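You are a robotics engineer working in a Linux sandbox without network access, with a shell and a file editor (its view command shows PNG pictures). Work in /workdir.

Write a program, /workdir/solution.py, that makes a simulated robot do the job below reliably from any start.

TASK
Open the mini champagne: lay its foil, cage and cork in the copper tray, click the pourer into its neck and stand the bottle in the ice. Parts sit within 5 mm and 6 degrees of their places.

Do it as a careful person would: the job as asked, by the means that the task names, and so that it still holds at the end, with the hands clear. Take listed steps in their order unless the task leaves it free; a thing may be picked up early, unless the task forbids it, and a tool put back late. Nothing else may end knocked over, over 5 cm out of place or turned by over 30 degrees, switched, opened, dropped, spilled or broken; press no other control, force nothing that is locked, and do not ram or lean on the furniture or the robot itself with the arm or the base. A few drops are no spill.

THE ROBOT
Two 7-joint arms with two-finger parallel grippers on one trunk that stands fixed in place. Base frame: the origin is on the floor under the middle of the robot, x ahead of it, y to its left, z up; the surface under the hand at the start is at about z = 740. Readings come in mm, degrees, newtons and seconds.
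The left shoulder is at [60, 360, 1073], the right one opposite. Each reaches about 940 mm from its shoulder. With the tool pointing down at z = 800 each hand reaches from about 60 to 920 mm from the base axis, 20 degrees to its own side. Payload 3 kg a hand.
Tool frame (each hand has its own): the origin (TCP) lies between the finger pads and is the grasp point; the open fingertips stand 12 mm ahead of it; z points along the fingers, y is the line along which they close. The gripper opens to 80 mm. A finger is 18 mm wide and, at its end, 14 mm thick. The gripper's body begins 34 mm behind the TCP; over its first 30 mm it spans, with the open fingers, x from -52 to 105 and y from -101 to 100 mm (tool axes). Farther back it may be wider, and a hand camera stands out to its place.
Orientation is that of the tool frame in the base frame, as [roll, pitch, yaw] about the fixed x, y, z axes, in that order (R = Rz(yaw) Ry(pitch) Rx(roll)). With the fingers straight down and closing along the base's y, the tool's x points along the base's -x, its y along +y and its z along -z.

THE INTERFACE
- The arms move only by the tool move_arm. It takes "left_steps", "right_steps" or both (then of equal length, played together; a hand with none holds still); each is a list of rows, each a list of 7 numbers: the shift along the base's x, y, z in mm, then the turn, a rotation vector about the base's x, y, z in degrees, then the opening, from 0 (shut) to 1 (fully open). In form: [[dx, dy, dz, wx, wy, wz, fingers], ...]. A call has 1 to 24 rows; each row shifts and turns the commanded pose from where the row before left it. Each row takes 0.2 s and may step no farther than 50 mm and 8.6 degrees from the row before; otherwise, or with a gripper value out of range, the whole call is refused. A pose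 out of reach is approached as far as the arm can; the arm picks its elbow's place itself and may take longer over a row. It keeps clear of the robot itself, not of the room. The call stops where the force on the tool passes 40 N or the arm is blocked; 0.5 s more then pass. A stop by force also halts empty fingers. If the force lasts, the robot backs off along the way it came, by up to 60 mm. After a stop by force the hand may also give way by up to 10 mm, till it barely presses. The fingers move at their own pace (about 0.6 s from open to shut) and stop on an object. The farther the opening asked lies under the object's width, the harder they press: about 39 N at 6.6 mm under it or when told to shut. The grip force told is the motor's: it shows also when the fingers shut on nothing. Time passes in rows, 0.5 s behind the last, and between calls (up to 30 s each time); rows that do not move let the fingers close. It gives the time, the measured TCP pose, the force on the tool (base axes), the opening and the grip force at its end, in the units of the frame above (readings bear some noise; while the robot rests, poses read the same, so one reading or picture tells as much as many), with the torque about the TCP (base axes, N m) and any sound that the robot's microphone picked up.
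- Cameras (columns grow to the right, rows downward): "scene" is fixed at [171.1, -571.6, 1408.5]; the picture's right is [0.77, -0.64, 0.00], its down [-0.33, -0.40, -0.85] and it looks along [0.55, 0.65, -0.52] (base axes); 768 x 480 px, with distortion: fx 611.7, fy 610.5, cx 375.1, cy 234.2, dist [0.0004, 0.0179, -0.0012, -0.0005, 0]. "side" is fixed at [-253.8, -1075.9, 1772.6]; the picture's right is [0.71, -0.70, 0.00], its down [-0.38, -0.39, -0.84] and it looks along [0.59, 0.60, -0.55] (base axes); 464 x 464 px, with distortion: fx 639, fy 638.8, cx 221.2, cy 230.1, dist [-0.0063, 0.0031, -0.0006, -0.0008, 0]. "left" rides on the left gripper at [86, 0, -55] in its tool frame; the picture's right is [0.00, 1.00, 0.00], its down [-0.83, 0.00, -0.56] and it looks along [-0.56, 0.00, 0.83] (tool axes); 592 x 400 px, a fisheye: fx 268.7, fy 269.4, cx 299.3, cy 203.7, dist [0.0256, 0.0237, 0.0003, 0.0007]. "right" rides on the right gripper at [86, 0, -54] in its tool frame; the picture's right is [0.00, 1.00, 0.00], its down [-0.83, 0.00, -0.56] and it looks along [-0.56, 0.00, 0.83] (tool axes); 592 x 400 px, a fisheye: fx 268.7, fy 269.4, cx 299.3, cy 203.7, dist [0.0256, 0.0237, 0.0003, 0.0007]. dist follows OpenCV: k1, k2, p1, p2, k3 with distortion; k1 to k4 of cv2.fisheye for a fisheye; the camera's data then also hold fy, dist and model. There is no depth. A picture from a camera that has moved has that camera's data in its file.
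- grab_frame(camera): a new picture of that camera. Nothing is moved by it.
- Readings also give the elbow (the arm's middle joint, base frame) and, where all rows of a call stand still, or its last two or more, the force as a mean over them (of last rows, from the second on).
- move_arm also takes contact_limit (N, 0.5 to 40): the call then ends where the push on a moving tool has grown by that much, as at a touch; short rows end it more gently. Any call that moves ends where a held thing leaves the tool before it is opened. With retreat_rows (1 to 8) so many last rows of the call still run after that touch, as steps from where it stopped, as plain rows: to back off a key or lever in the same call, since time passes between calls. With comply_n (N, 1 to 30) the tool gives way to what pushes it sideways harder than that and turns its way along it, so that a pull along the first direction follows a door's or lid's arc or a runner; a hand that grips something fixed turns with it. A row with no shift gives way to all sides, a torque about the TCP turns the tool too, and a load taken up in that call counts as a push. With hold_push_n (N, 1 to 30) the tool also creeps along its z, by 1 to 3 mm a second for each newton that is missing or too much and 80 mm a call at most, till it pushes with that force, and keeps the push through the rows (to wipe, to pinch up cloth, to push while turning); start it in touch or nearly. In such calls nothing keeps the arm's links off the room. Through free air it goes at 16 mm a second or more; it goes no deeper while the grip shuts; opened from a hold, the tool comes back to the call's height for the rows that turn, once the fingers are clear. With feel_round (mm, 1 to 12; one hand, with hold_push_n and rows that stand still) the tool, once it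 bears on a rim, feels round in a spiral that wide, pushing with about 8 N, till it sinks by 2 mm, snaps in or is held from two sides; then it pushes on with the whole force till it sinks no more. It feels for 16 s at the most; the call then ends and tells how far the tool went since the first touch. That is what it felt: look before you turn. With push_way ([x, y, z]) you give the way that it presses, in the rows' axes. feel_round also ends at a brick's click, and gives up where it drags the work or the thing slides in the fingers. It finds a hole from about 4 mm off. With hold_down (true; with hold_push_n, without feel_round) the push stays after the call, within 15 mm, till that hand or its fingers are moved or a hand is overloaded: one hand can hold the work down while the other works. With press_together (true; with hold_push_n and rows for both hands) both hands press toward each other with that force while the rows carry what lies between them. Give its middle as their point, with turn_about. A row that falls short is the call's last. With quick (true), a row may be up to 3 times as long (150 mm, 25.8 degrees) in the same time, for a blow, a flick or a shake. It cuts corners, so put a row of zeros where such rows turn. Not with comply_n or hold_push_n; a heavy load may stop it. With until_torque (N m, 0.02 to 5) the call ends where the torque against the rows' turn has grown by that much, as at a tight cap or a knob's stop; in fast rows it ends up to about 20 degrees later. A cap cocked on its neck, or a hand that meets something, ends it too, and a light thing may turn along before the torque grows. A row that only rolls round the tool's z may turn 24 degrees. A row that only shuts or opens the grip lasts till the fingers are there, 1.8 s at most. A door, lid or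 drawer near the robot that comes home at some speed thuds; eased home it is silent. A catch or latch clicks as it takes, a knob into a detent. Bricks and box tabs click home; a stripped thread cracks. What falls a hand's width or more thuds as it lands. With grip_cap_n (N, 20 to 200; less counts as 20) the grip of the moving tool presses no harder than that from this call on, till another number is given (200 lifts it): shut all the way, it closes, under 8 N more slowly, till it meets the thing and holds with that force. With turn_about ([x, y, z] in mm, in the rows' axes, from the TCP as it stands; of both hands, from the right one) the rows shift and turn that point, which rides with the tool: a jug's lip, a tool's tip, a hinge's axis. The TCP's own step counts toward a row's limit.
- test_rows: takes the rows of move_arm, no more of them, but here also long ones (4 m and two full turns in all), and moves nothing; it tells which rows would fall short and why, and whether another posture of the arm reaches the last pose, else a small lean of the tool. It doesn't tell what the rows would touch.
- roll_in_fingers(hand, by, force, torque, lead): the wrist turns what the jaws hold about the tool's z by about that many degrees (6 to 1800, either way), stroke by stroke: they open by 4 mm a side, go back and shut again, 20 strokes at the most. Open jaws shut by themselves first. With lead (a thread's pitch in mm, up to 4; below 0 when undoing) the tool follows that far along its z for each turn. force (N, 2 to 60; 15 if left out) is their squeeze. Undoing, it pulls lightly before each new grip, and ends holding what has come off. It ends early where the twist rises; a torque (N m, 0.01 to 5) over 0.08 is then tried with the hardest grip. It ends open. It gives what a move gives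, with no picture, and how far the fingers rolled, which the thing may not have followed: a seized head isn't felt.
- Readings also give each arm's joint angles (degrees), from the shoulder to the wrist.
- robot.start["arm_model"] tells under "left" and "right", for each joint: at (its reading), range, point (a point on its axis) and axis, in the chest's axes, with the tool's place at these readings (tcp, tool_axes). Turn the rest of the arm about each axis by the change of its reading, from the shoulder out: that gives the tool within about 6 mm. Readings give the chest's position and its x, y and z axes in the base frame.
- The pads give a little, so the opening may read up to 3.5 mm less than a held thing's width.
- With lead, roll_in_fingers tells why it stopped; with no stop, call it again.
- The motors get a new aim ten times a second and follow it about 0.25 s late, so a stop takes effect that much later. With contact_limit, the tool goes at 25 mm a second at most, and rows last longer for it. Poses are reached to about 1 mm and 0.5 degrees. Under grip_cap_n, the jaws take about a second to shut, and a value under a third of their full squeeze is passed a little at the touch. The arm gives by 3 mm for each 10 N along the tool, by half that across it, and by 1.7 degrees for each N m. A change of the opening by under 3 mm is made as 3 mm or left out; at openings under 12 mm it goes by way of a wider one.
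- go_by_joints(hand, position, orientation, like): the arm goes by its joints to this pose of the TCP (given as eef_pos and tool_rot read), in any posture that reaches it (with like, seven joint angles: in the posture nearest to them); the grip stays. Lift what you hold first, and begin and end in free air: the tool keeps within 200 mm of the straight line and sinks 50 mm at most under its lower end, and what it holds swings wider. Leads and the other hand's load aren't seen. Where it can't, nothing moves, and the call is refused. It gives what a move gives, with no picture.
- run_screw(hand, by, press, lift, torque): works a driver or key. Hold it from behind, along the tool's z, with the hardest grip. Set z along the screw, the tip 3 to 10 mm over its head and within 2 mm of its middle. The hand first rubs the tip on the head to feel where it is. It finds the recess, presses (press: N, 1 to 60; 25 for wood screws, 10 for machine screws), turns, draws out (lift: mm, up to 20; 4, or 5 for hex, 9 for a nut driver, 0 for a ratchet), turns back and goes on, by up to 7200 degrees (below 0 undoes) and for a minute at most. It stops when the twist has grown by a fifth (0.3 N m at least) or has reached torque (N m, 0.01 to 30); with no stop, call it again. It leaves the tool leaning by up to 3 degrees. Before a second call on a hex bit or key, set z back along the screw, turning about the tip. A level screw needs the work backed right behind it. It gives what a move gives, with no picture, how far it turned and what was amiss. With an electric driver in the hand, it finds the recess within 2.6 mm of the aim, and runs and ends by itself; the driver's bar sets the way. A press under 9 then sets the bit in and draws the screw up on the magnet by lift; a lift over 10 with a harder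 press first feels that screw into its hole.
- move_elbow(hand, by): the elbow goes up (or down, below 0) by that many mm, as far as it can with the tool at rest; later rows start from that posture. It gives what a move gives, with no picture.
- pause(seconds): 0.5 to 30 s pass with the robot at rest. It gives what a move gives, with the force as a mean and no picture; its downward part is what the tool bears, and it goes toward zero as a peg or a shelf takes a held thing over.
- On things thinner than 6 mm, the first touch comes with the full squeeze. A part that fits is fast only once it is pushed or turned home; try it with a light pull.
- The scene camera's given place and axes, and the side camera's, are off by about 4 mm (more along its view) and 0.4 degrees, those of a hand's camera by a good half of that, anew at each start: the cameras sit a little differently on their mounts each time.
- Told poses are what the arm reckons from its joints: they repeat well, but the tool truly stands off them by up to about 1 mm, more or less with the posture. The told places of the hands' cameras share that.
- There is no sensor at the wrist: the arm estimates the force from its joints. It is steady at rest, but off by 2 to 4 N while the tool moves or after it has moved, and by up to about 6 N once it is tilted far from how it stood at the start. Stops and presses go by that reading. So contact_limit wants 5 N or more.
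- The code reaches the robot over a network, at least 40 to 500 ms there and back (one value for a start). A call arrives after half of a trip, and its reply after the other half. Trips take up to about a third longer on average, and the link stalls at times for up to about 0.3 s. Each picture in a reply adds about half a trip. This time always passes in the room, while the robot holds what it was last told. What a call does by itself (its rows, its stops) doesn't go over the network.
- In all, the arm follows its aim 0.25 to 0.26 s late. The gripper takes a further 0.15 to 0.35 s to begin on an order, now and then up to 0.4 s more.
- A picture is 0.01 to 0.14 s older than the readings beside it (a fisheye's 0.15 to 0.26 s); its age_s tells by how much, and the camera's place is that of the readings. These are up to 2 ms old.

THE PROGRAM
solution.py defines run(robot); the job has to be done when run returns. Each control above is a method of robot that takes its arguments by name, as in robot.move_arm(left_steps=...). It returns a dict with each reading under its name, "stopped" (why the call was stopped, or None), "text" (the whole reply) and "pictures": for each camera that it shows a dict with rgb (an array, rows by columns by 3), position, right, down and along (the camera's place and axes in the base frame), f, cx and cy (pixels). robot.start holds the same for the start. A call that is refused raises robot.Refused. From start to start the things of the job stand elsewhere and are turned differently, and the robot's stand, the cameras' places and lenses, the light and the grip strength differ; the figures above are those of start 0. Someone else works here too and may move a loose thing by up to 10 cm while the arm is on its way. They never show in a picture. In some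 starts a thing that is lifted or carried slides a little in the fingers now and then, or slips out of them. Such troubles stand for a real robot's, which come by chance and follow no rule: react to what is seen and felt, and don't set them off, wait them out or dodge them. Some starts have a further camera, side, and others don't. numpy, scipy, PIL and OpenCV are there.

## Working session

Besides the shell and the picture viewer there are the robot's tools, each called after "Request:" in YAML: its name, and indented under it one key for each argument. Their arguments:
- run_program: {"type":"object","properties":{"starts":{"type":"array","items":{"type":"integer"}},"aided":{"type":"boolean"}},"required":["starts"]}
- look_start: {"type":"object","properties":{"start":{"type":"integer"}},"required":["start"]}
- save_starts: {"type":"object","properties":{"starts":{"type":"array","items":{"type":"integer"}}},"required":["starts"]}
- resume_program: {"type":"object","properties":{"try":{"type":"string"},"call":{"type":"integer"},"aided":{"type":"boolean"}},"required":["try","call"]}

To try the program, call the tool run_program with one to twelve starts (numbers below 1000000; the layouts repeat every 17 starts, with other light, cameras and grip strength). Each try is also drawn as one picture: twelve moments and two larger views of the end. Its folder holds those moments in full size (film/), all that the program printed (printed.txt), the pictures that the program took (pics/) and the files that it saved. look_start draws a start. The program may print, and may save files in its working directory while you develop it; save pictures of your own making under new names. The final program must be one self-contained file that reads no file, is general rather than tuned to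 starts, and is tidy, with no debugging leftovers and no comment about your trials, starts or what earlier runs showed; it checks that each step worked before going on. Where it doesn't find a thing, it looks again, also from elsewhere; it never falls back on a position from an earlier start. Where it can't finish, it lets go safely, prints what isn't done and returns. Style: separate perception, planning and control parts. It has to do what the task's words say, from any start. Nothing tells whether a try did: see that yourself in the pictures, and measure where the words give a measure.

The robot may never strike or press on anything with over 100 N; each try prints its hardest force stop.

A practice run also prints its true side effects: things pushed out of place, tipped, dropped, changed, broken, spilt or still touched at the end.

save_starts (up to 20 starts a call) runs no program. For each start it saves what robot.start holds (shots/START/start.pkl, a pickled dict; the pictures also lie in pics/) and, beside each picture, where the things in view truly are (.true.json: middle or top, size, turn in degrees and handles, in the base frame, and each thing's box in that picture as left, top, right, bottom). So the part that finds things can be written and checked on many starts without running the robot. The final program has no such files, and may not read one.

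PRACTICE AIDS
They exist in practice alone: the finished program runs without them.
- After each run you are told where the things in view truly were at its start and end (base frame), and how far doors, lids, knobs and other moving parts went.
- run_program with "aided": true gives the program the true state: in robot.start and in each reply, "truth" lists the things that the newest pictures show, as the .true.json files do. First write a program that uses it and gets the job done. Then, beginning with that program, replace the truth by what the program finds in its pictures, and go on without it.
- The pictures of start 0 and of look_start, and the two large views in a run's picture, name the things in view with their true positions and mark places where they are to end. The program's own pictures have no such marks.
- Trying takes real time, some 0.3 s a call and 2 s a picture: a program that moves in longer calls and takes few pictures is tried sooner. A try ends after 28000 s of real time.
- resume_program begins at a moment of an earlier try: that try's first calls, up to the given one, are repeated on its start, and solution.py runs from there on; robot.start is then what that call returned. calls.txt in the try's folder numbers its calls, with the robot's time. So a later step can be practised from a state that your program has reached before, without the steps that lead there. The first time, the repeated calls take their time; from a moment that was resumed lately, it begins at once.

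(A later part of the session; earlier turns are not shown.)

```bash
cd /workdir; cat src/a_base.py src/b_kit.py
```

```text
"""Opens a mini champagne: foil, cage and cork go to their places in the tray, the pourer is
clicked into the neck, and the bottle is stood in the ice.

Lengths are in mm, angles in degrees, forces in newtons; places are in the robot's base frame.
"""
from collections import Counter
from contextlib import suppress
from copy import copy
from dataclasses import dataclass, replace
from functools import cache
from itertools import chain, islice, product

import cv2
import numpy as np
from scipy.ndimage import binary_closing, binary_fill_holes, distance_transform_edt, gaussian_filter1d
from scipy.spatial.transform import Rotation

# ======================================================================================
# Geometry
# ======================================================================================

EX, EY, UP = np.eye(3)


def unit(v):
    return v / np.maximum(np.linalg.norm(v, axis=-1, keepdims=True), 1e-9)


def wrap(angle):
    return (angle + 180) % 360 - 180


def turn(vector):
    """Rotation matrices of rotation vectors."""
    vector = np.asarray(vector, float)
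    flat = Rotation.from_rotvec(vector.reshape(-1, 3), degrees=True).as_matrix()
    return flat.reshape(vector.shape + (3,))


def turn_of(matrix):
    """Rotation vectors of rotation matrices."""
    return Rotation.from_matrix(matrix.reshape(-1, 3, 3)).as_rotvec(degrees=True).reshape(matrix.shape[:-1])


def about(axis, angle):
    return turn(np.multiply.outer(angle, axis))


def bearing(v):
    return np.degrees(np.arctan2(v[..., 1], v[..., 0]))


def towards(angle):
    return about(UP, angle)[..., 0]


def angle_between(a, b):
    return np.degrees(np.arccos(np.clip(np.sum(a * b, -1), -1, 1)))


def level_distance(a, b):
    return np.linalg.norm((np.asarray(a) - b)[..., :2], axis=-1)


def lattice(*axes):
    """All combinations of the values given for each axis, one to a row."""
    return np.stack(np.meshgrid(*axes, indexing='ij'), -1).reshape(-1, len(axes)).astype(float)


class Pose:
    """A place with axes (the columns of `axes`), or a stack of them."""

    def __init__(self, at=(0, 0, 0), axes=np.eye(3)):
        at, axes = np.asarray(at, float), np.asarray(axes, float)
        stack = np.broadcast_shapes(at.shape[:-1], axes.shape[:-2])
        self.at = np.broadcast_to(at, stack + (3,))
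        self.axes = np.broadcast_to(axes, stack + (3, 3))

    def __getitem__(self, index):
        return Pose(self.at[index], self.axes[index])

    def __len__(self):
        return len(self.at)

    def __matmul__(self, other):
        return Pose(self.at + (self.axes @ other.at[..., None])[..., 0], self.axes @ other.axes)

    def inverse(self):
        back = np.swapaxes(self.axes, -1, -2)
        return Pose(-(back @ self.at[..., None])[..., 0], back)

    def shifted(self, by):
        return Pose(self.at + by, self.axes)

    def place(self, points):
        """Rows of local points in the outer frame."""
        return points @ np.swapaxes(self.axes, -1, -2) + self.at[..., None, :]

    def local(self, points):
        """Outer points in this (single) pose's frame."""
        return (points - self.at) @ self.axes

    def step_to(self, goal):
        """The shift and the rotation vector that lead to `goal`."""
        return goal.at - self.at, turn_of(goal.axes @ np.swapaxes(self.axes, -1, -2))

    def near(self, other, shift, angle):
        return all(np.linalg.norm(step) < limit for step, limit in zip(self.step_to(other), (shift, angle)))

    def flat(self):
        return Pose(self.at.reshape(-1, 3), self.axes.reshape(-1, 3, 3))

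    @property
    def z(self):
        return self.axes[..., 2]

    @property
    def yaw(self):
        return bearing(self.axes[..., 0])


def join(poses):
    """One stack of all these poses and stacks."""
    stacks = [pose.flat() for pose in poses]
    return Pose(np.concatenate([s.at for s in stacks]), np.concatenate([s.axes for s in stacks]))

# ======================================================================================
# Shapes of the kit and of the hand
# ======================================================================================

TABLE = 740.0


class Solid:
    """A slab with rounded corners: a box, cylinder, ring or ball, as its measures say."""

    def __init__(self, pose, half, corner=0.0, wall=0.0, pad=0.0):
        self.pose, self.half, self.corner, self.wall, self.pad = pose, np.asarray(half, float), corner, wall, pad

    def moved(self, pose):
        return Solid(pose @ self.pose, self.half, self.corner, self.wall, self.pad)

    def bounds(self):
        extent = np.abs(self.pose.axes) @ self.half + self.pad
        return self.pose.at - extent, self.pose.at + extent

    def distance(self, points):
        out = np.abs(self.pose.local(points)) - self.half
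        x, y, z = out[..., 0] + self.corner, out[..., 1] + self.corner, out[..., 2]
        side = np.hypot(np.maximum(x, 0), np.maximum(y, 0)) + np.minimum(np.maximum(x, y), 0) - self.corner
        if self.wall:
            side = np.maximum(side, -side - self.wall)
        return np.hypot(np.maximum(side, 0), np.maximum(z, 0)) + np.minimum(np.maximum(side, z), 0) - self.pad

    def entry(self, eye, rays):
        """How far each ray from `eye` goes before it meets the solid's outer surface."""
        eye, rays, half = self.pose.local(eye), rays @ self.pose.axes + 1e-9, self.half + self.pad
        ends = np.stack([(-half - eye) / rays, (half - eye) / rays])
        near, far = ends.min(0).max(-1), ends.max(0).min(-1)
        if self.corner + self.pad == half[0]:
            curved = np.array([1, 1, self.pad > 0])
            a, b = (rays * rays) @ curved, (rays * eye) @ curved
            root = np.sqrt(np.maximum(b * b - a * ((eye * eye) @ curved - half[0] ** 2), 0))
            near, far = np.maximum(near, (-b - root) / a), np.minimum(far, (-b + root) / a)
        return np.where((near < far) & (near > 0), near, np.inf)

    def skin(self, spacing):
        """Points on the surface of a box or cylinder."""
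        points = lattice(*[np.linspace(-h, h, int(np.ceil(2 * h / spacing)) + 1) for h in self.half])
        points = points[np.any(np.abs(points) > self.half - 1e-6, axis=1)]
        if self.corner:
            points[:, :2] *= (self.corner / np.maximum(level_distance(points, 0), self.corner))[:, None]
        return self.pose.place(points)


def box(low, high):
    low, high = np.array(low, float), np.array(high, float)
    return Solid(Pose((low + high) / 2), (high - low) / 2)


def drum(radius, low, high, wall=0.0, x=0.0):
    return Solid(Pose((x, 0, (low + high) / 2)), (radius, radius, (high - low) / 2), radius, wall)


def ball(centre, radius):
    return Solid(Pose(centre), (0, 0, 0), pad=radius)


class Round:
    """A turned shape. Its profile runs from the foot up: (height, radius, paint from there on).

    `tilts` are the angles of its axis off the vertical at which it can lie on its side.
    """

    def __init__(self, name, profile, tilts=(90,)):
        self.name, self.tilts = name, tilts
        self.heights, self.radii = np.array([row[:2] for row in profile], float).T
        self.paints = [row[2] for row in profile]
        self.length, self.radius = self.heights[-1], self.radii.max()
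        bands = zip(self.heights, self.heights[1:], self.radii, self.radii[1:])
        self.solids = [drum(max(r0, r1), h0, h1) for h0, h1, r0, r1 in bands if h1 > h0]

    def radius_at(self, height):
        return np.interp(height, self.heights, self.radii)

    def middle(self, pose):
        return pose.at + pose.z * self.length / 2

    def rise(self, axis):
        """How high the foot's centre is when the shape rests with its axis along `axis`."""
        up = np.asarray(axis)[..., 2:]
        return np.max(self.radii * np.sqrt(np.maximum(1 - up * up, 0)) - self.heights * up, axis=-1)

    def resting(self, middle, axes, ground):
        """The pose with these axes and its middle over `middle` that rests on the ground."""
        at = middle - axes[..., 2] * self.length / 2
        return Pose(at * (1, 1, 0) + np.multiply.outer(ground + self.rise(axes[..., 2]), UP), axes)


BOTTLE = Round('bottle', [(0, 23, 'glass'), (2, 26.3, 'glass'), (6, 28, 'glass'), (95, 28, 'glass'), (105, 26.5, 'glass'), (124, 21, 'dark'),
                          (133.5, 18.2, 'gold'), (150, 15, 'gold'), (173, 13, 'glass'), (181, 13.5, 'glass'),
                          (186, 13.5, 'glass'), (190, 12.5, 'glass')])
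FOIL = Round('foil', [(0, 17.7, 'foil'), (36.2, 17.7, 'foil'), (40, 16.7, 'foil'), (42, 13.5, 'foil')])
CAGE = Round('cage', [(0, 15.5, None), (26, 14.8, 'gold'), (31.5, 14.8, 'gold'), (35, 11.8, 'gold')])
CORK = Round('cork', [(0, 8.7, 'cork'), (16, 8.7, 'cork'), (16, 11, 'cork'), (18, 12.4, 'cork'), (25, 13, 'cork'),
                      (31.5, 12.4, 'cork'), (34, 10.4, 'cork')], tilts=(76, 90))
POURER = Round('pourer', [(0, 8.2, 'dark'), (18, 8.2, 'dark'), (18, 13.5, 'copper'), (35, 13.5, 'copper'),
                          (40, 7.5, 'copper'), (57, 6.5, 'copper'), (68, 8, 'copper')])
STAND = Round('stand', [(0, 22, 'cork'), (21, 22, 'cork')])


class Tray:
    """The tray with its ice bucket; x runs from the bucket to the flat part."""
    name = 'tray'
    half, corner, rim, floor = np.array([130.0, 75.0]), 21.0, 20.0, 4.0
    bucket_x, bucket_radius, bucket_top = -55.0, 62.5, 96.0
    ice, well_radius, well_floor = 88.0, 30.0, 16.0
    weight_centre, bearing_radius = np.array([-28.0, 0, 0]), 85.0
    solids = [Solid(Pose((0, 0, rim / 2)), (*half, rim / 2), corner, wall=8),
              Solid(Pose((0, 0, 0)), (*half, floor / 2), corner),
              drum(bucket_radius, 0, bucket_top, wall=bucket_radius - well_radius, x=bucket_x)]


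class Leaflet:
    """The board with the instructions; it leans back, towards its +y, from its lower edge."""
    name = 'leaflet'
    half_width, slope = 210.0, about(EX, -30) @ UP
    solids = [Solid(Pose(153 * slope + 6 * EY, about(EX, -30)), (half_width, 8, 153)), box((-half_width, 0, 0), (half_width, 193, 12))]


TRAY, LEAFLET = Tray(), Leaflet()
PARTS = FOIL, CAGE, CORK
SMALL = (*PARTS, POURER)      # these may come to rest any way up
HEAD_DOWN = about(EX, 180)

# How high each part sits on its base, and where the leaflet puts each thing in the tray.
SEATS = {(FOIL, BOTTLE): 170, (CAGE, BOTTLE): 175, (CORK, BOTTLE): 174, (POURER, BOTTLE): 172, (POURER, STAND): 3}
IN_TRAY = {FOIL: Pose((40, 35, TRAY.floor)), CAGE: Pose((95, 25, TRAY.floor)),
           CORK: Pose((65, -35, TRAY.floor + CORK.length), HEAD_DOWN),
           BOTTLE: Pose((TRAY.bucket_x, 0, TRAY.well_floor))}

LABEL_EDGES, LABEL_HEIGHTS = (-163, -17), (32, 44, 56, 68)     # bearings round the bottle, and heights on it


@cache
def dressed(base, parts):
    """The outer shape of a thing with these parts on it."""
    if not parts:
        return base
    layers = [(base, 0)] + [(part, SEATS[part, base]) for part in parts]
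    bands = [(h0 + seat, h1 + seat, r0, r1, paint) for shape, seat in layers
             for h0, h1, r0, r1, paint in zip(shape.heights, shape.heights[1:], shape.radii, shape.radii[1:], shape.paints)
             if h1 > h0 and paint]
    levels, profile = np.unique([band[:2] for band in bands]), []
    for span in zip(levels, levels[1:]):
        radii, paint = max(((np.interp(span, band[:2], band[2:4]), band[4]) for band in bands if band[0] < np.mean(span) < band[1]),
                           key=lambda layer: layer[0].sum())
        if profile and abs(profile[-1][1] - radii[0]) < 0.01:
            profile.pop()
        elif profile and profile[-1][1] < radii[0]:
            profile[-1] = (*profile[-1][:2], paint)
        profile += [(span[0], radii[0], paint), (span[1], radii[1], paint)]
    return Round(base.name, profile)


FULL_OPENING = 80.0
CAMERA = Pose((86, 0, -55), about(EY, -34))
HAND_BODY = [box((-17, -101, -52), (17, 101, -34)), box((-25, -101, -72), (25, 101, -52)),
             box((-32, -101, -110), (32, 101, -72)), box((-28, -95, -150), (28, 95, -110)),
             box((-52, -16, -81), (-25, 16, -45)), drum(44, -207, -108),
             Solid(Pose((91, 0, -67), CAMERA.axes), (14, 13, 14)),
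             Solid(Pose((55, 0, -85), about(EY, -24)), (28, 5, 5))]


def fingers(width):
    return [box(*np.sort([(-9, side * (width / 2 + gap), z0), (9, side * (width / 2 + thick), z1)], axis=0))
            for side in (1, -1) for gap, thick, z0, z1 in ((0, 15, -12, 12), (6, 26, -34, -12))]


def hand_solids(tool, width):
    return [solid.moved(tool) for solid in HAND_BODY + fingers(width)]


def hand_frame(heading, tilt):
    """Tool axes that point down, tilted about the closing line towards `heading`.

    The camera is on the side away from `heading`: underneath for a positive tilt.
    """
    return about(UP, heading) @ about(EY, -np.asarray(tilt, float)) @ np.diag([-1.0, 1.0, -1.0])
```

```bash
cd /workdir; sed -n 1,340p src/c_see.py
```

```text
# ======================================================================================
# Perception
# ======================================================================================

PAINTS = ('copper', 'cork', 'gold', 'foil', 'ice', 'glass', 'dark', 'light', 'busy', 'label', 'level')
METALS = ('copper', 'gold', 'foil')     # their brightness changes sharply at every crease
LENS_FIELD = 60.0       # half the angle of the lens's picture circle
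MM_PER_DEGREE = 5 / 6   # a part's turn off its place is weighed against its shift as their tolerances are
RING = towards(np.arange(0.0, 360.0, 7.5))
HEADINGS = np.arange(0.0, 360.0, 10.0)
CELL = 10.0
AREA_X, AREA_Y = np.arange(150, 1100, CELL), np.arange(-700, 550, CELL)
AREA = lattice(AREA_X, AREA_Y, [TABLE])      # the part of the table's plane that the arms could reach


def ramp(value, zero, one):
    return np.clip((value - zero) / (one - zero), 0, 1)


def blurred(image, sigma):
    return cv2.GaussianBlur(image, (0, 0), sigma)


def sampled(image, pixels):
    return cv2.remap(image, pixels.astype(np.float32), None, cv2.INTER_LINEAR, borderMode=cv2.BORDER_REPLICATE)


def sort_colours(image):
    """How well each pixel of a white-balanced picture matches each paint."""
    hue, saturation, value = cv2.split(cv2.cvtColor(blurred(image, 0.7), cv2.COLOR_RGB2HSV))

    def tint(middle, width, least):
        return ramp(np.abs(wrap(hue - middle)), 1.25 * width, 0.75 * width) * ramp(saturation, 0.6 * least, 1.2 * least)

    level = np.log(value + 0.02)
    dark = ramp(level, np.log(0.45), np.log(0.17))
    busy = ramp(blurred(np.abs(level - blurred(level, 2)), 4), 0.012, 0.035)
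    label = tint(38, 16, 0.12) * ramp(saturation, 0.45, 0.35) * (1 - dark)
    cork = tint(28, 7, 0.32)
    gold = np.maximum(tint(44, 9, 0.3), 0.5 * cork)     # where gold mirrors copper it looks like cork
    foil = np.maximum(gold, tint(31, 11, 0.36))
    glass = np.maximum(tint(120, 45, 0.09), 0.7 * dark)
    return np.dstack([tint(11, 10, 0.24), cork, gold, foil, tint(208, 18, 0.1) * (1 - dark), glass, dark,
                      ramp(level, np.log(0.35), np.log(0.9)), busy, label, level / 2]).astype(np.float32)


class View:
    """A picture from a hand's fisheye camera. `blockers` are the solids that may hide things in it."""

    def __init__(self, picture, mount_error=Pose(), blockers=()):
        axes = np.array([picture[key] for key in ('right', 'down', 'along')], float).T
        self.pose = Pose(picture['position'], Rotation.from_matrix(axes).as_matrix()) @ mount_error
        self.eye = self.pose.at
        self.focal = np.array([picture['f'], picture['fy']])
        self.centre = np.array([picture['cx'], picture['cy']])
        self.angles = np.linspace(0, np.pi, 1000)
        self.spans = self.angles * np.polyval([*picture['dist'][3::-1], 1], np.minimum(self.angles, 1.3) ** 2)
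        image = np.asarray(picture['rgb'], np.float32) / 255
        self.size = np.array(image.shape[1::-1])
        middling = image[::4, ::4][np.abs(image[::4, ::4].mean(-1) - 0.55) < 0.33]
        self.image = image / np.median(middling / middling.mean(-1, keepdims=True), axis=0)
        self.paints = sort_colours(self.image)
        # One ray for each block of 4 x 4 pixels, and how far the camera sees along it.
        blocks = (np.dstack(np.meshgrid(*[np.arange(1.5, n + 1, 4) for n in self.size], indexing='ij')) - self.centre) / self.focal
        angle = np.interp(np.linalg.norm(blocks, axis=-1, keepdims=True), self.spans, self.angles)
        self.rays = np.dstack([unit(blocks) * np.sin(angle), np.cos(angle)]) @ self.pose.axes.T
        self.sight = np.where(np.degrees(angle[..., 0]) < LENS_FIELD, np.inf, 0)
        self.sight = self.behind(blockers).sight

    def behind(self, solids, blank=False):
        """This view with more solids in the way; with `blank`, their pixels show nothing at any distance."""
        view = copy(self)
        view.sight = self.sight.copy()
        for solid in solids:
            way, size = solid.pose.at - self.eye, np.linalg.norm(solid.half) + solid.pad
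            aimed = (self.rays @ way > np.sqrt(max(way @ way - size * size, 0))) | (way @ way < size * size)
            entry = solid.entry(self.eye, self.rays[aimed])
            view.sight[aimed] = np.minimum(view.sight[aimed], np.where(blank & np.isfinite(entry), 0, entry))
        return view

    def project(self, points):
        local = self.pose.local(points)
        off = np.hypot(local[..., 0], local[..., 1]) + 1e-9
        span = np.interp(np.arctan2(off, local[..., 2]), self.angles, self.spans)
        return local[..., :2] * (span / off)[..., None] * self.focal + self.centre

    def index(self, pixels):
        return np.moveaxis(np.clip(np.rint(pixels), 0, self.size - 1).astype(int), -1, 0)

    def shows(self, points, pixels):
        u, v = self.index(pixels)
        inside = (np.minimum(u, v) > 2) & (u < self.size[0] - 3) & (v < self.size[1] - 3)
        return inside & (np.linalg.norm(points - self.eye, axis=-1) < self.sight[u // 4, v // 4])

    def paint(self, pixels, paints):
        u, v = self.index(pixels)
        return self.paints[v, u, paints]

    def read(self, points, paints):
        """The match with the paints at these points (zero if hidden), and which points are in sight."""
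        pixels = self.project(points)
        shown = self.shows(points, pixels)
        return self.paint(pixels, paints) * shown, shown


class Appearance:
    """What a thing looks like.

    `probes` gives points that should show their paint (marked 1) and points that should not (0);
    `outline` gives points on its edges, with the edge's direction, the outward direction and the paint.
    """

    def match(self, poses, views):
        """From 0 to 1: how well the views show the thing at each of these poses."""
        sums = np.zeros((2, len(poses), 2))
        for view in views:
            points, paints, wanted = self.probes(poses, view.eye)
            sums += np.array(view.read(points, paints)) @ np.stack([wanted / wanted.sum(), (1 - wanted) / (1 - wanted).sum()], 1)
        inside, outside = (sums[0] / np.maximum(sums[1], (0.5, 0.2))).T
        return inside - outside

    def share_shown(self, pose, view):
        points, paints, wanted = self.probes(pose[None], view.eye)
        return view.read(points, paints)[1][0, wanted > 0].mean()

    def search(self, poses, views, step, swing=0.0):
        """The best matching pose near any of the given ones, and its match."""
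        poses = poses[np.argsort(-self.match(poses, views))[:12]]
        moves = lattice((0, -1, 1), (0, -1, 1), (0, -1, 1) if swing else (0,))
        for scale in (0.6, 0.4, 0.25, 0.15):
            pivots = poses.place(self.pivot[None])
            near = Pose(pivots + moves * (step, step, 0) * scale, about(UP, moves[:, 2] * swing * scale))
            near = near @ poses[:, None].shifted(-pivots)
            values = self.match(near.flat(), views).reshape(len(poses), -1)
            poses = near[np.arange(len(poses)), values.argmax(1)]
        return poses[values.max(1).argmax()], values.max()

    def fit(self, pose, views, spread, frame=np.eye(3), blurs=(5, 2.5, 1.2, 0.8)):
        """The pose whose outline lies on the edges in the views, and the share of it that found an edge.

        `spread` tells how far the pose may be off, in shifts along and turns about the axes of `frame`.
        """
        pivot = pose.place(self.pivot[None])[0]
        stiffness, change = np.asarray(spread, float) ** -2, np.zeros(6)

        def posed(by):
            return Pose(pivot + by[..., :3] @ frame.T, turn(by[..., 3:] @ frame.T)) @ pose.shifted(-pivot)

        for blur in blurs:
            offsets = np.arange(-3 * blur - 4, 3 * blur + 4.1, 0.5)
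            variants = posed(change + np.vstack([np.zeros(6), 0.1 * np.eye(6)]))
            slopes, strength, extent, crease = map(np.concatenate, zip(*[self.edges(variants, view, offsets, blur) for view in views]))
            step = np.zeros(6)
            for _ in range(12):
                weights = strength * np.exp(-0.5 * ((offsets - (slopes @ step)[:, None]) / blur) ** 2)
                mass = weights.sum(1)
                trust, aim = extent * mass / (mass + 0.6), weights @ offsets / (mass + 1e-9)
                pull = slopes.T * trust / (blur * blur * max(len(mass) / 60, 1))
                step = np.linalg.solve(pull @ slopes + np.diag(stiffness), pull @ aim - stiffness * change)
            change += step
        return posed(change), extent @ (mass > 0.3) / max(extent @ (1 - 0.55 * crease), 15)    # creases often do not show

    def edges(self, variants, view, offsets, blur):
        """For each outline point: how the variants move it, the edge strength across it, its length in the picture, and whether it is a crease."""
        points, along, outward, paints = self.outline(variants[0], view.eye)
        places = variants[0].place(points)
        pixels = view.project(places)
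        shown = view.shows(places, pixels)
        if not shown.any():
            return np.zeros((0, 6)), np.zeros((0, len(offsets))), np.zeros(0), np.zeros(0)
        points, along, outward, paints, pixels = (a[shown] for a in (points, along, outward, paints, pixels))
        ahead, aside = (view.project(variants[0].place(points + 0.2 * way)) - pixels for way in (along, outward))
        across = unit(ahead)[:, ::-1] * (1, -1)
        across *= np.sign(np.sum(across * aside, 1, keepdims=True))
        slopes = np.sum((view.project(variants[1:].place(points)) - pixels) * across, -1).T / 0.1
        profile = pixels[:, None] + offsets[:, None] * across[:, None]
        contrast = np.linalg.norm(gaussian_filter1d(sampled(view.image, profile), max(1.4, blur / 1.5), axis=1, order=1), axis=2)
        inner, outer = (view.paint(profile + side * across[:, None], paints[:, None]) for side in (-2.2, 2.2))
        crease = paints == PAINTS.index('level')
        strength = contrast * ramp(np.where(crease[:, None], np.abs(inner - outer), inner - outer), 0.05, 0.45)
        extent = np.linalg.norm(ahead, axis=1) * np.linalg.norm(places[shown] - view.eye, axis=1) / (0.2 * view.focal[0])
        return slopes, (strength / (strength.max(1, keepdims=True) + 0.005)) ** 2, np.minimum(extent, 1), crease


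def spread_over(weights, count):
    """Flat indices of so many cells of a grid, spread over it as the weights say."""
    rows = np.cumsum(weights.sum(1) + 1e-9)
    rows = np.searchsorted(rows / rows[-1], (np.arange(count) + 0.5) / count)
    columns = np.cumsum(weights[rows] + 1e-9, axis=1)
    shares = (np.arange(1, count + 1) * 0.618) % 1
    return rows * weights.shape[1] + np.argmax(columns > shares[:, None] * columns[:, -1:], axis=1)


class RoundAppearance(Appearance):
    """A turned shape."""
    INSIDE, OUTSIDE = 48, 30

    def __init__(self, shape):
        self.shape, self.pivot = shape, UP * shape.length / 2
        self.paints = np.array([PAINTS.index(paint) if paint else -1 for paint in shape.paints])

    def paint_at(self, heights):
        return self.paints[np.searchsorted(self.shape.heights, heights, 'right') - 1]

    def solid_at(self, points, margin=0.0):
        radii = np.interp(points[..., 2], self.shape.heights, self.shape.radii, 0, 0)
        return (self.paint_at(points[..., 2]) >= 0) & (level_distance(points, 0) < radii - margin)

    @cache
    def marks_from(self, slant, distance):
        """Points on the shape and just beside it, with their paints, as seen from this far off its axis."""
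        cell, reach = max(1.0, self.shape.length / 80), self.shape.length / 2 + self.shape.radius
        grid = [np.arange(-half, half, cell) for half in (1.2 * reach, 1.5 * self.shape.radius + 6, reach)]
        points = lattice(*grid).reshape(*map(len, grid), 3)[:, :, ::-1]
        points[..., :2] *= 1 - points[..., 2:] / distance
        points = points @ about(EY, slant).T + self.pivot
        solid = self.solid_at(points)
        covered = solid.any(-1)
        beyond, nearest = distance_transform_edt(~covered, return_indices=True)
        depth = solid.argmax(-1)[tuple(nearest)]
        marks = np.take_along_axis(points, depth[..., None, None], 2)[:, :, 0]
        paints = self.paint_at(marks[tuple(nearest)][..., 2])
        # Shiny surfaces, and glass most of all, show their own colour only where they face the camera.
        facing = 1 / np.hypot(1, np.hypot(*np.gradient(blurred(depth.astype(float), 1))))
        telling = facing * np.where(np.isin(paints, [PAINTS.index('glass'), PAINTS.index('dark')]), 0.4, 1)
        zones = ((telling * (distance_transform_edt(covered) * cell > 2.5), self.INSIDE),
                 (np.abs(beyond * cell - 4.5) < cell, self.OUTSIDE))
        chosen = np.concatenate([spread_over(weights, count) for weights, count in zones])
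        return marks.reshape(-1, 3)[chosen], paints.ravel()[chosen]

    def probes(self, poses, eye):
        sight = eye - poses.place(self.pivot[None])[:, 0]
        side = unit(np.cross(poses.z, sight))
        facing = Pose(poses.at, np.stack([np.cross(side, poses.z), side, poses.z], -1))
        slants = 10 * np.rint(angle_between(poses.z, unit(sight)) / 10)
        lengths = np.clip(np.rint(2 * np.linalg.norm(sight, axis=1) / self.shape.length) / 2, 1, 3)
        kinds, kind = np.unique(np.stack([slants, lengths * self.shape.length], 1), axis=0, return_inverse=True)
        marks, paints = map(np.array, zip(*[self.marks_from(*each) for each in kinds]))
        return facing.place(marks[kind]), paints[kind], np.repeat([1.0, 0.0], (self.INSIDE, self.OUTSIDE))

    def outline(self, pose, eye):
        eye, shape, painted = pose.local(eye), self.shape, self.paints >= 0
        heights, radii = np.pad(shape.heights[painted], 1, 'edge'), np.pad(shape.radii[painted], 1)
        paints = np.pad(self.paints[painted][:-1], 1, 'edge')
        out, up = unit(np.stack([np.diff(heights), -np.diff(radii)], 1)).T
        limit = (out * radii[:-1] + up * (heights[:-1] - eye[2]))
        facing = np.outer(out, RING @ eye) > limit[:, None]
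        edges = []
        for i in range(len(paints)):
            ends = [(radii[j], heights[j]) for j in (i, i + 1)]
            slant = np.subtract(*ends[::-1])
            if abs(limit[i]) < out[i] * np.hypot(*eye[:2]):
                spread = np.degrees(np.arccos(limit[i] / (out[i] * np.hypot(*eye[:2]))))
                count = int(np.linalg.norm(slant) // 2) + 1
                for way in towards(bearing(eye) + np.array([-spread, spread])):
                    for radius, height in ends[0] + np.outer((np.arange(count) + 0.5) / count, slant):
                        edges.append((way * radius + UP * height, unit(way * slant[0] + UP * slant[1]), way * out[i] + UP * up[i], paints[i]))
            for (radius, height), other, sign in zip(ends, (i - 1, i + 1), (-1, 1)):
                if radius:
                    away, border = unit(sign * slant), ~facing[other] | (paints[other] != paints[i])
                    creased = sign > 0 and out[i] * up[other] - up[i] * out[other] > 0.22 and PAINTS[paints[i]] in METALS
                    for k in np.flatnonzero(facing[i] & (border | creased))[::2 if radius < 16 else 1]:
                        paint = paints[i] if border[k] else PAINTS.index('level')
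                        edges.append((RING[k] * radius + UP * height, np.cross(UP, RING[k]), RING[k] * away[0] + UP * away[1], paint))
        points, along, outward, paints = map(np.array, zip(*edges))
        sights = unit(eye - points) * np.linspace(2, 1.2 * shape.length, 40)[:, None, None]
        behind = points + 1.5 * outward - sights
        merging = self.solid_at(behind) & (self.paint_at(behind[..., 2]) == paints)
        keep = ~(self.solid_at(points + sights, 0.3) | merging).any(0)
        # At its rim, glass mirrors what is behind it, and so looks slimmer than it is.
        points[(paints == PAINTS.index('glass')) & (level_distance(points, 0) > 22) & (points[:, 2] > 3), :2] *= 0.92
        return points[keep], along[keep], outward[keep], paints[keep]


def edge(start, end, outward, paint, spacing):
    """Rows of point, direction, outward direction and paint along a straight edge."""
    start, end = np.array(start, float), np.array(end, float)
    count = max(int(np.linalg.norm(end - start) / spacing), 1)
    return [(start + (end - start) * (i + 0.5) / count, unit(end - start), np.array(outward, float), PAINTS.index(paint))
            for i in range(count)]


class EdgedAppearance(Appearance):
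    """A thing whose edges are the same from wherever it is seen."""

    def __init__(self, edges, pivot, margin, extra=()):
        self.edges_, self.pivot = tuple(map(np.array, zip(*edges))), np.array(pivot, float)
        self.marks = [(point + side * margin * outward, paint, side < 0)
                      for point, _, outward, paint in edges[::3] for side in (-1, 1)] + list(extra)

    def probes(self, poses, eye):
        points, paints, wanted = map(np.array, zip(*self.marks))
        return poses.place(points), paints, 1.0 * wanted

    def outline(self, pose, eye):
        return self.edges_


def pad_appearance(mount):
    """The dark pads of the fully open fingers, in the tool's frame."""
    edges = []
    for side in (1, -1):
        for start, end, outward in (((8.8, 42, 9.9), (8.8, 48.6, 9.9), UP), ((8.8, 49.6, 8.9), (8.8, 49.6, -3.6), EY),
                                    ((6.8, 48.6, -5.2), (-7.8, 48.6, -5.2), EY), ((-8.8, 47.6, -5.2), (-8.8, 41.5, -5.2), -UP)):
            edges += edge(*np.array([start, end, outward]) * (1, side, 1), 'dark', 0.8)
    return EdgedAppearance(edges, mount, 1.0)


def calibrate_camera(picture, tool):
    """How a hand's camera sits off its told place, from where it sees the hand's own pads."""
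    view = View(picture)
    pads = pad_appearance(tool.local(view.eye))
    guesses = tool @ Pose(lattice(*[np.arange(-10.0, 10.1)] * 3))
    points, _, outward, _ = pads.edges_
    inner, outer = (sampled(view.image, view.project(guesses.place(points + side * outward))).mean(-1) + 0.02 for side in (-0.9, 0.9))
    best = ramp(np.log(outer / inner), 0.05, 0.4).sum(1).argmax()
    seen, _ = pads.fit(guesses[best], [view], (3, 3, 3, 0.2, 0.2, 0.2), tool.axes, (2, 1.2, 0.8))
    return view.pose.inverse() @ tool @ seen.inverse() @ view.pose


class TrayAppearance(Appearance):
    """The tray's rim and the bucket's lip: of each, the outer and the inner side's section (outward, up)."""
    pivot = np.array([TRAY.bucket_x, 0, 0])
    rim = [(-2.4, 2), (0.2, 17.5), (0.1, 20.3)], [(-3, 19.5), (-7.8, 4.5)]
    lip = [(62.8, 96.4)], [(59.4, 96)]

    def __init__(self):
        corners = np.repeat(np.array([(1, 1), (-1, 1), (-1, -1), (1, -1)]) * (TRAY.half - TRAY.corner), 4, axis=0)
        angles = (np.arange(4)[:, None] * 90 + np.arange(0, 91, 30)).ravel()
        track = [(*corner, 0, angle) for corner, angle in zip(corners, angles)]
        for a, b, angle in zip(corners[3::4], np.roll(corners, -4, 0)[::4], angles[3::4]):
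            track += [(*point, 0, angle) for point in np.linspace(a, b, int(np.linalg.norm(b - a) / 7))[1:-1]]
        self.normals = towards(np.array(track)[:, 3])
        self.track = np.array(track)[:, :3] + TRAY.corner * self.normals
        marks = {('ice', 1): self.pivot + 46 * RING[::4] + 88 * UP, ('ice', 0): self.pivot + 74 * RING[::6] + 96 * UP,
                 ('dark', 1): lattice((30, 70, 110), (-52, 0, 52), (TRAY.floor,)),
                 ('copper', 1): (self.track - 2 * self.normals + 12 * UP)[::4],
                 ('dark', 0): (self.track + 20 * self.normals)[1::8], ('copper', 0): (self.track + 12 * self.normals + 9 * UP)[::8]}
        self.marks = [(point, PAINTS.index(paint), wanted) for (paint, wanted), points in marks.items() for point in points]
```

```bash
cd /workdir; sed -n 340,664p src/c_see.py
```

```text
    probes = EdgedAppearance.probes

    def outline(self, pose, eye):
        eye, edges = pose.local(eye), []
        bucket = drum(59, 0, TRAY.bucket_top, x=TRAY.bucket_x)
        for track, normals, widening, sections in ((self.track, self.normals, np.sign(self.normals.round(3)), self.rim),
                                                   (self.pivot, RING, RING, self.lip)):
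            for section, sign in zip(map(np.array, sections), (1, -1)):
                points = track + section[:, :1, None] * widening + section[:, 1:, None] * UP
                lean = sign * np.sum((points - eye) * normals, -1) / (eye[2] - points[..., 2])
                points = points[lean.argmax(0), np.arange(len(normals))]
                hidden = bucket.entry(eye, unit(points - eye)) < np.linalg.norm(points - eye, axis=1)
                keep = ~hidden if sections is self.rim else lean[0] > -0.2
                edges.append((points[keep], np.cross(UP, normals)[keep], sign * normals[keep], np.zeros(keep.sum(), int)))
        return tuple(map(np.concatenate, zip(*edges)))

    def guesses(self, views):
        ice = sum(view.read(AREA[:, None] + 46 * RING[::4] + 88 * UP, PAINTS.index('ice'))[0].sum(1) for view in views)
        return (Pose(AREA[np.argsort(-ice)[:30], None], about(UP, HEADINGS)) @ Pose(-self.pivot)).flat()


def leaflet_appearance():
    """The leaflet's light, printed face against the table; the origin is under its lower edge."""
    half, slope = LEAFLET.half_width, LEAFLET.slope
    edges = edge((-half, 0, 3), (half, 0, 3), -slope, 'light', 7)
    for side in (-half, half):
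        edges += edge((side, 0, 3), side * EX + 3 * UP + 150 * slope, np.sign(side) * EX, 'light', 7)
    face = [(x * EX + up * slope, PAINTS.index('busy'), 1) for x, up in lattice(np.linspace(-170, 170, 6), (50, 130, 210))]
    return EdgedAppearance(edges, (0, 0, 0), 11, face)


@cache
def appearance_of(shape):
    return TrayAppearance() if shape is TRAY else leaflet_appearance() if shape is LEAFLET else RoundAppearance(shape)


def plain_surface(view, seeds):
    """For each point of AREA: 1 if the view shows the plain surface that the seeds lie on, -1 if not, 0 if hidden."""
    level = np.log(blurred(view.image, 1.2) + 0.02)
    plain = (np.hypot(*np.gradient(level.mean(2))) < 0.02) & (np.ptp(level, axis=2) < 0.16)
    _, patches = cv2.connectedComponents(cv2.erode(plain.astype(np.uint8), np.ones((3, 3))), connectivity=4)
    points = np.vstack([seeds, AREA])
    pixels = view.project(points)
    shown, (u, v) = view.shows(points, pixels), view.index(pixels)
    patch, level = patches[v, u] * shown, level[v, u].mean(-1)
    sown = np.flatnonzero(patch[:len(seeds)])
    if len(sown) < 8:
        return np.zeros(len(AREA))
    unusual = np.abs(level - np.median(level[sown]))
    same = np.isin(patch, patch[sown][unusual[sown] < 0.15]) & (unusual < 0.45)
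    return np.where(same, 1, -1 * shown)[len(seeds):]


def label_evidence(pose, view):
    """For each degree round the bottle: above zero where the view shows the label, below where it shows glass."""
    normals = towards(np.arange(360.0))
    points = pose.place((BOTTLE.radius * normals[:, None] + np.outer(LABEL_HEIGHTS, UP)).reshape(-1, 3))
    label, shown = (a.reshape(360, -1) for a in view.read(points, PAINTS.index('label')))
    eye = pose.local(view.eye)
    facing = normals @ unit(eye * (1, 1, 0)) - BOTTLE.radius / np.hypot(*eye[:2])
    face_on = 0.05 * ramp(facing, 0.25, 0.6) + ramp(facing, 0.6, 0.9) ** 2
    side_on = ramp(angle_between(unit(eye - UP * np.mean(LABEL_HEIGHTS)), UP), 22, 45)
    return face_on * side_on * ramp(np.linalg.norm(eye), 120, 300) * np.mean(2 * label - shown, 1)


def wire_match(view, poses, points, along):
    """For each pose: how many of the points lie on a thin grey line that runs `along`."""
    places = poses.place(points)
    pixels = view.project(places)
    across = unit(view.project(poses.place(points + 0.5 * along)) - pixels)[..., ::-1] * (1, -1)
    red, _, blue = cv2.split(np.log(blurred(view.image, 0.7) + 0.05))
    cues = np.dstack([blue, -0.5 * blue, blue - red])       # lighter, darker or greyer than what is behind it
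    on, left, right = (sampled(cues, pixels + side * across) for side in (0, -2.5, 2.5))
    ridge = np.maximum(on - np.maximum(left, right), 0).max(-1)
    return np.sum(np.tanh(ridge / 0.14) * view.shows(places, pixels), 1)


def cage_twist(pose, view):
    """By how much a cage in the fingers is turned about its axis from this pose. Its two rings tell where its legs are to be sought."""
    around, crown, twists = np.cross(UP, RING), Pose(34.5 * UP), np.arange(-40.0, 40.1)
    ways = np.stack([unit(np.cross(pose.z, view.eye - pose.at)), pose.z])
    poses = pose.shifted(lattice(np.arange(-2, 2.1, 0.25), np.arange(-12, 5, 0.4)) @ ways)
    pose = poses[wire_match(view, poses, 10.5 * RING + crown.at, around).argmax()]
    view = view.behind([drum(14, 24, 35).moved(pose)])
    poses = pose @ crown @ Pose(axes=turn(lattice(*[np.arange(-12, 12.1, 0.75)] * 2, [0]))) @ crown.inverse()
    pose = poses[wire_match(view, poses, 15.2 * RING + 0.7 * UP, around).argmax()]
    legs = 15.2 * towards(np.arange(46.0, 360, 90))[:, None] + np.outer(np.linspace(3, 29, 20), UP)
    matches = wire_match(view, pose @ Pose(axes=about(UP, twists)), legs.reshape(-1, 3), UP)
    return twists[np.argmax(gaussian_filter1d(matches, 1) - 0.2 * np.abs(twists))]


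def standing_foil_is_reversed(pose, view):
    """Whether the view tells that the other end is up: the foil's inside has a dark speck, its top has none."""
    top = FOIL.middle(pose) + UP * FOIL.length / 2
    patch = top + lattice(*[np.linspace(-16, 16, 65)] * 2, [0]).reshape(65, 65, 3)
    pixels, face, slant = view.project(patch), level_distance(patch, top) < 11, angle_between(unit(view.eye - top), UP)
    level = blurred(np.log(sampled(view.image, pixels).mean(-1) + 0.02), 1)
    speck = cv2.morphologyEx(level, cv2.MORPH_BLACKHAT, cv2.getStructuringElement(cv2.MORPH_ELLIPSE, (11, 11)))[face].max()
    wrong = slant < 28 and speck > 0.6 if pose.z[2] > 0 else slant < 12 and speck < 0.35
    return wrong and view.shows(patch, pixels)[face].all()


def lying_foil_is_reversed(pose, view):
    """Whether the red band of the foil's open end shows at the other end."""
    facing = RING[angle_between(RING, unit(pose.local(view.eye) * (1, 1, 0))) < 50]
    heights = np.add.outer((0, FOIL.length), np.arange(-3.5, 4, 0.5)).reshape(-1, 1, 1)
    red, green, _ = cv2.split(sampled(view.image, view.project(pose.place(FOIL.radius * facing + heights * UP))) + 0.05)
    foot, top = np.median(red / green, axis=1).reshape(2, -1).max(1)
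    return top > 1.1 * foot


def cork_is_bare(pose, view):
    """Whether the top of the seated cork shows, and not the cap of the cage."""
    face = pose.place(np.concatenate([radius * RING[::4] for radius in (3, 6, 8)]) + CORK.length * UP)
    cork, gold = (view.read(face, PAINTS.index(paint))[0] for paint in ('cork', 'gold'))
    return np.mean(cork - gold) > 0.1


def resting_poses(shape, middles, ground):
    """The ways in which a loose part may rest with its middle over these points: a stack for each way."""
    lying = about(UP, HEADINGS[::2]) @ about(EY, 90)
    return [shape.resting(middles[:, None], axes, ground[:, None]).flat() for axes in (np.eye(3)[None], HEAD_DOWN[None], lying)]


class Scene:
    """What is known of the things and of the table."""
    FOUND = 0.45    # the least match at which a thing counts as seen

    def __init__(self):
        self.poses = {}     # of the things that stand by themselves
        self.bases = {FOIL: BOTTLE, CAGE: BOTTLE, CORK: BOTTLE, POURER: STAND}
        self.sightings = {}
        self.label = np.zeros(360)
        self.bare = np.zeros(len(AREA))

    def whole(self, thing):
        return self.bases.get(thing, thing)

    def pose(self, thing):
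        base = self.whole(thing)
        return self.poses[base] @ Pose(UP * SEATS.get((thing, base), 0))

    def shape(self, thing):
        return dressed(thing, tuple(part for part, base in self.bases.items() if base is thing))

    def frames(self):
        """The frames in which goals are given. That of the bottle does not turn with its label."""
        return {thing: pose @ Pose(axes=about(UP, -pose.yaw * (thing is BOTTLE))) for thing, pose in self.poses.items()}

    def solids(self, *without):
        things = [t for t in (*self.poses, *self.bases) if self.whole(t) in self.poses and not {t, self.whole(t)} & {*without}]
        return [solid.moved(self.pose(thing)) for thing in things for solid in thing.solids]

    def put(self, thing, pose):
        """Notes that a thing has come to stand somewhere else."""
        self.take(thing)
        self.poses[thing] = pose

    def take(self, thing):
        self.label *= 0.1 if thing is BOTTLE else 1
        self.sightings.pop(self.whole(thing), None)
        self.bases.pop(thing, None)
        self.poses.pop(thing, None)

    def seat(self, part, base):
        self.take(part)
        self.bases[part] = base

    def settled(self, shape, pose):
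        """The pose at which a thing comes to rest that is let go at this one."""
        if shape in (TRAY, LEAFLET, STAND):
            return Pose((*pose.at[:2], TABLE), about(UP, pose.yaw))
        tilt, tilts = angle_between(pose.z, UP), np.array((0, 180, *shape.tilts))
        rest = tilts[np.argmin(np.abs(tilts - tilt) + 15 * (tilts % 180 == 0))]
        centre = shape.middle(pose) if rest % 180 else pose.at + pose.z * shape.length * (rest > 0)
        return shape.resting(centre, about(unit(np.cross(UP, pose.z)), rest - tilt) @ pose.axes, self.ground(centre[None])[0])

    def misplacement(self, thing):
        """How far the farther end of a thing is from its place. The tray is measured in the same views, so that their errors cancel."""
        tray, ends = self.poses[TRAY], np.outer((0, thing.length), UP)
        views = [view for view in self.sightings.get(thing, []) if self.in_sight(TRAY, view)]
        if views:
            tray = self.refine(TRAY, tray, self.past_others(TRAY, views))[0]
        offsets = tray.local(self.pose(thing).place(ends)) - IN_TRAY[thing].place(ends)
        twist = abs(wrap(self.pose(thing).yaw - tray.yaw)) if thing is CAGE else 0
        return max(np.linalg.norm(offsets * (1, 1, 0.3), axis=1).max(), MM_PER_DEGREE * twist)

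    def label_is_clear(self):
        """Whether an edge of the label has been seen squarely, so that the bottle's turn is well known."""
        beside = np.arange(4, 14)
        return max(min(self.label[edge - side * beside].mean(), -self.label[edge + side * beside].mean())
                   for edge, side in zip(LABEL_EDGES, (-1, 1))) > 0.2

    def ground(self, points):
        """The height of what a part would rest on at these points."""
        local = self.poses[TRAY].local(points)
        in_tray = np.all(np.abs(local[:, :2]) < TRAY.half, axis=1)
        off = level_distance(local, (TRAY.bucket_x, 0, 0))
        return TABLE + np.select([off < TRAY.well_radius - 8, off < TRAY.bucket_radius - 8, in_tray], [TRAY.well_floor, TRAY.ice, TRAY.floor])

    def table(self):
        """Where in AREA the table is known to be, as a grid."""
        table = binary_closing(self.bare.reshape(len(AREA_X), -1) > 0)
        shadowed = TRAY.solids[1].moved(self.poses[TRAY]).distance(AREA) < 60
        return table | (binary_fill_holes(table) & shadowed.reshape(table.shape))

    def room(self, without):
        """For each point of AREA: how far it is from the table's edge and from anything else on the table."""
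        room = distance_transform_edt(self.table()).ravel() * CELL
        for solid in self.solids(without):
            room = np.minimum(room, solid.distance(AREA + 10 * UP))
        return room

    def clutter_distance(self):
        """For each point of AREA: how far it is from whatever stands behind the bare part of the table."""
        table = self.table()
        return distance_transform_edt(table | ~np.maximum.accumulate(table, axis=0)).ravel() * CELL

    def map_table(self, view):
        tray = appearance_of(TRAY)
        seeds = self.poses[TRAY].place(tray.track + 30 * tray.normals)
        self.bare += plain_surface(view.behind(self.solids()), seeds)
        for thing, pose in self.poses.items():
            footprint = np.min([solid.distance(pose.local(AREA)) for solid in thing.solids], axis=0)
            self.bare[footprint < 18] = 1

    def share_shown(self, thing, view, step=np.zeros(3)):
        """How much of a thing the view shows, or would show after the camera has made this step."""
        return appearance_of(self.shape(thing)).share_shown(self.poses[thing].shifted(-step), view)

    def past_others(self, thing, views):
        return [view.behind(self.solids(thing)) for view in views]

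    def in_sight(self, thing, view):
        return self.share_shown(thing, *self.past_others(thing, [view])) > 0.5

    def refine(self, thing, pose, views):
        if thing in (TRAY, LEAFLET):
            spread = (4, 4, 0.7, 0.1, 0.1, 2)
        elif thing in (BOTTLE, STAND):
            spread = (4, 4, 0.7, 0.4, 0.4, 0.001)
        else:
            spread = (4, 4, 0.7, 0.5, 0.5, 0.001) if abs(pose.z[2]) > 0.7 else (4, 4, 0.7, 0.001, 8, 8)
        frame = np.eye(3) if abs(pose.z[2]) > 0.7 else about(UP, bearing(pose.z))
        return appearance_of(self.shape(thing)).fit(pose, views, spread, frame)

    def search_near(self, thing, views):
        """The pose close to its known one at which a thing best matches the views, and that match."""
        known = self.settled(thing, self.poses[thing])
        swing = 4 if thing in (TRAY, LEAFLET) else 20 if abs(known.z[2]) < 0.7 else 0
        return appearance_of(self.shape(thing)).search(known.shifted(lattice(*[(0, -5, 5, -10, 10)] * 2, [0])), views, 5, swing)

    def confirm(self, thing, view):
        """Measures a thing at about its known place. False if it is not there."""
        known, clear = self.settled(thing, self.poses[thing]), self.past_others(thing, [view])
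        pose, match = self.search_near(thing, clear)
        if match < self.FOUND:
            return False
        pose, _ = self.refine(thing, pose, clear)
        earlier = self.sightings.get(thing, [])[-2:] if pose.near(known, 5, 12) else []
        if earlier:
            pose, _ = self.refine(thing, known, self.past_others(thing, earlier) + clear)
        self.note(thing, pose, earlier + [view])
        return True

    def note(self, thing, pose, views):
        known = self.poses.get(thing)
        moved = known is None or not pose.near(known, 12, 6)
        if thing is TRAY and known is not None and moved:
            for other in [t for t in IN_TRAY if t in self.poses and self.ground(self.poses[t].at[None])[0] > TABLE]:
                self.put(other, pose @ known.inverse() @ self.poses[other])
        if thing is BOTTLE:
            fresh = self.past_others(thing, views if moved else views[-1:])
            self.label = self.label * (0.02 if moved else 1) + sum(label_evidence(pose, view) for view in fresh)
            stripe = ramp(np.abs(wrap(np.arange(360) - np.mean(LABEL_EDGES))) - np.ptp(LABEL_EDGES) / 2, 2, -2)
            score = np.array([self.label @ np.roll(stripe, shift) + 1e-6 * (shift == 0) for shift in range(360)])
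            best = towards(np.arange(360.0)[score > score.max() - 0.002 * np.ptp(score)])
            shift = int(np.rint(bearing(best.sum(0))))
            pose, self.label = pose @ Pose(axes=about(UP, shift)), np.roll(self.label, -shift)
        else:
            pose = self.settled(thing, pose)
        is_reversed = standing_foil_is_reversed if abs(pose.z[2]) > 0.7 else lying_foil_is_reversed
        if thing is FOIL and is_reversed(pose, *self.past_others(thing, views[-1:])):
            pose = pose @ Pose(UP * FOIL.length, HEAD_DOWN)
        self.poses[thing], self.sightings[thing] = pose, views

    def guesses(self, thing, views):
        """Poses from which to search for a thing: a stack for each way that it may rest, with the turn to try round them."""
        if thing is TRAY:
            return [(appearance_of(TRAY).guesses(views), 10)]
        if thing is LEAFLET:
            around = AREA[::2][np.abs(level_distance(AREA[::2], self.poses[TRAY].at) - 205) < 125]
            around = around[np.rint(around[:, 0] / CELL) % 2 == 0]
            facing = bearing(around - self.poses[TRAY].at)[:, None] - 90 + np.arange(-60, 61, 8)
            return [(Pose(around[:, None], about(UP, facing)).flat(), 8)]
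        if thing not in SMALL:
            return [(Pose(AREA), 0)]
        on_table = distance_transform_edt(~binary_fill_holes(self.table())).ravel() * CELL < 60
        middles = (AREA[on_table, None] + lattice(*[(0, CELL / 2)] * 2, [0])).reshape(-1, 3)
        ground = self.ground(middles)
        probes = middles[:, None] + (ground[:, None] - TABLE + np.array([14, 30]))[..., None] * UP
        likely = np.argsort(-sum(view.read(probes, PAINTS.index(thing.paints[-1]))[0].max(1) for view in views))[:600]
        return list(zip(resting_poses(thing, middles[likely], ground[likely]), (0, 0, 20)))

    def find(self, thing, views):
        """Looks for a thing anywhere in the views. False if it is not seen; a small one has to be seen from two places."""
        appearance = appearance_of(self.shape(thing))
        lookalikes = self.solids(thing) if thing is POURER else self.solids(thing, TRAY)
        clear = self.past_others(thing, [view.behind(lookalikes, blank=True) for view in views])
        rough = [(*appearance.search(guesses, clear, 22 if thing is LEAFLET else CELL, swing), 0.0)
                 for guesses, swing in self.guesses(thing, clear)]
        if thing in SMALL and thing in self.poses:
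            rough.append((*self.search_near(thing, clear), 0.25))
        found = []
        for pose, _, credit in [way for way in rough if way[1] > self.FOUND]:
            pose, support = self.refine(thing, pose, clear)
            match = appearance.match(pose[None], clear)[0]
            witnesses = sum(appearance.match(pose[None], [view])[0] > self.FOUND for view in clear)
            if support > 0.4 and (thing not in SMALL or (witnesses > 1 and support > 0.5 and match > 0.6)):
                found.append((support + match + credit, pose))
        if found:
            self.note(thing, max(found, key=lambda way: way[0])[1], views)
        return bool(found)
```

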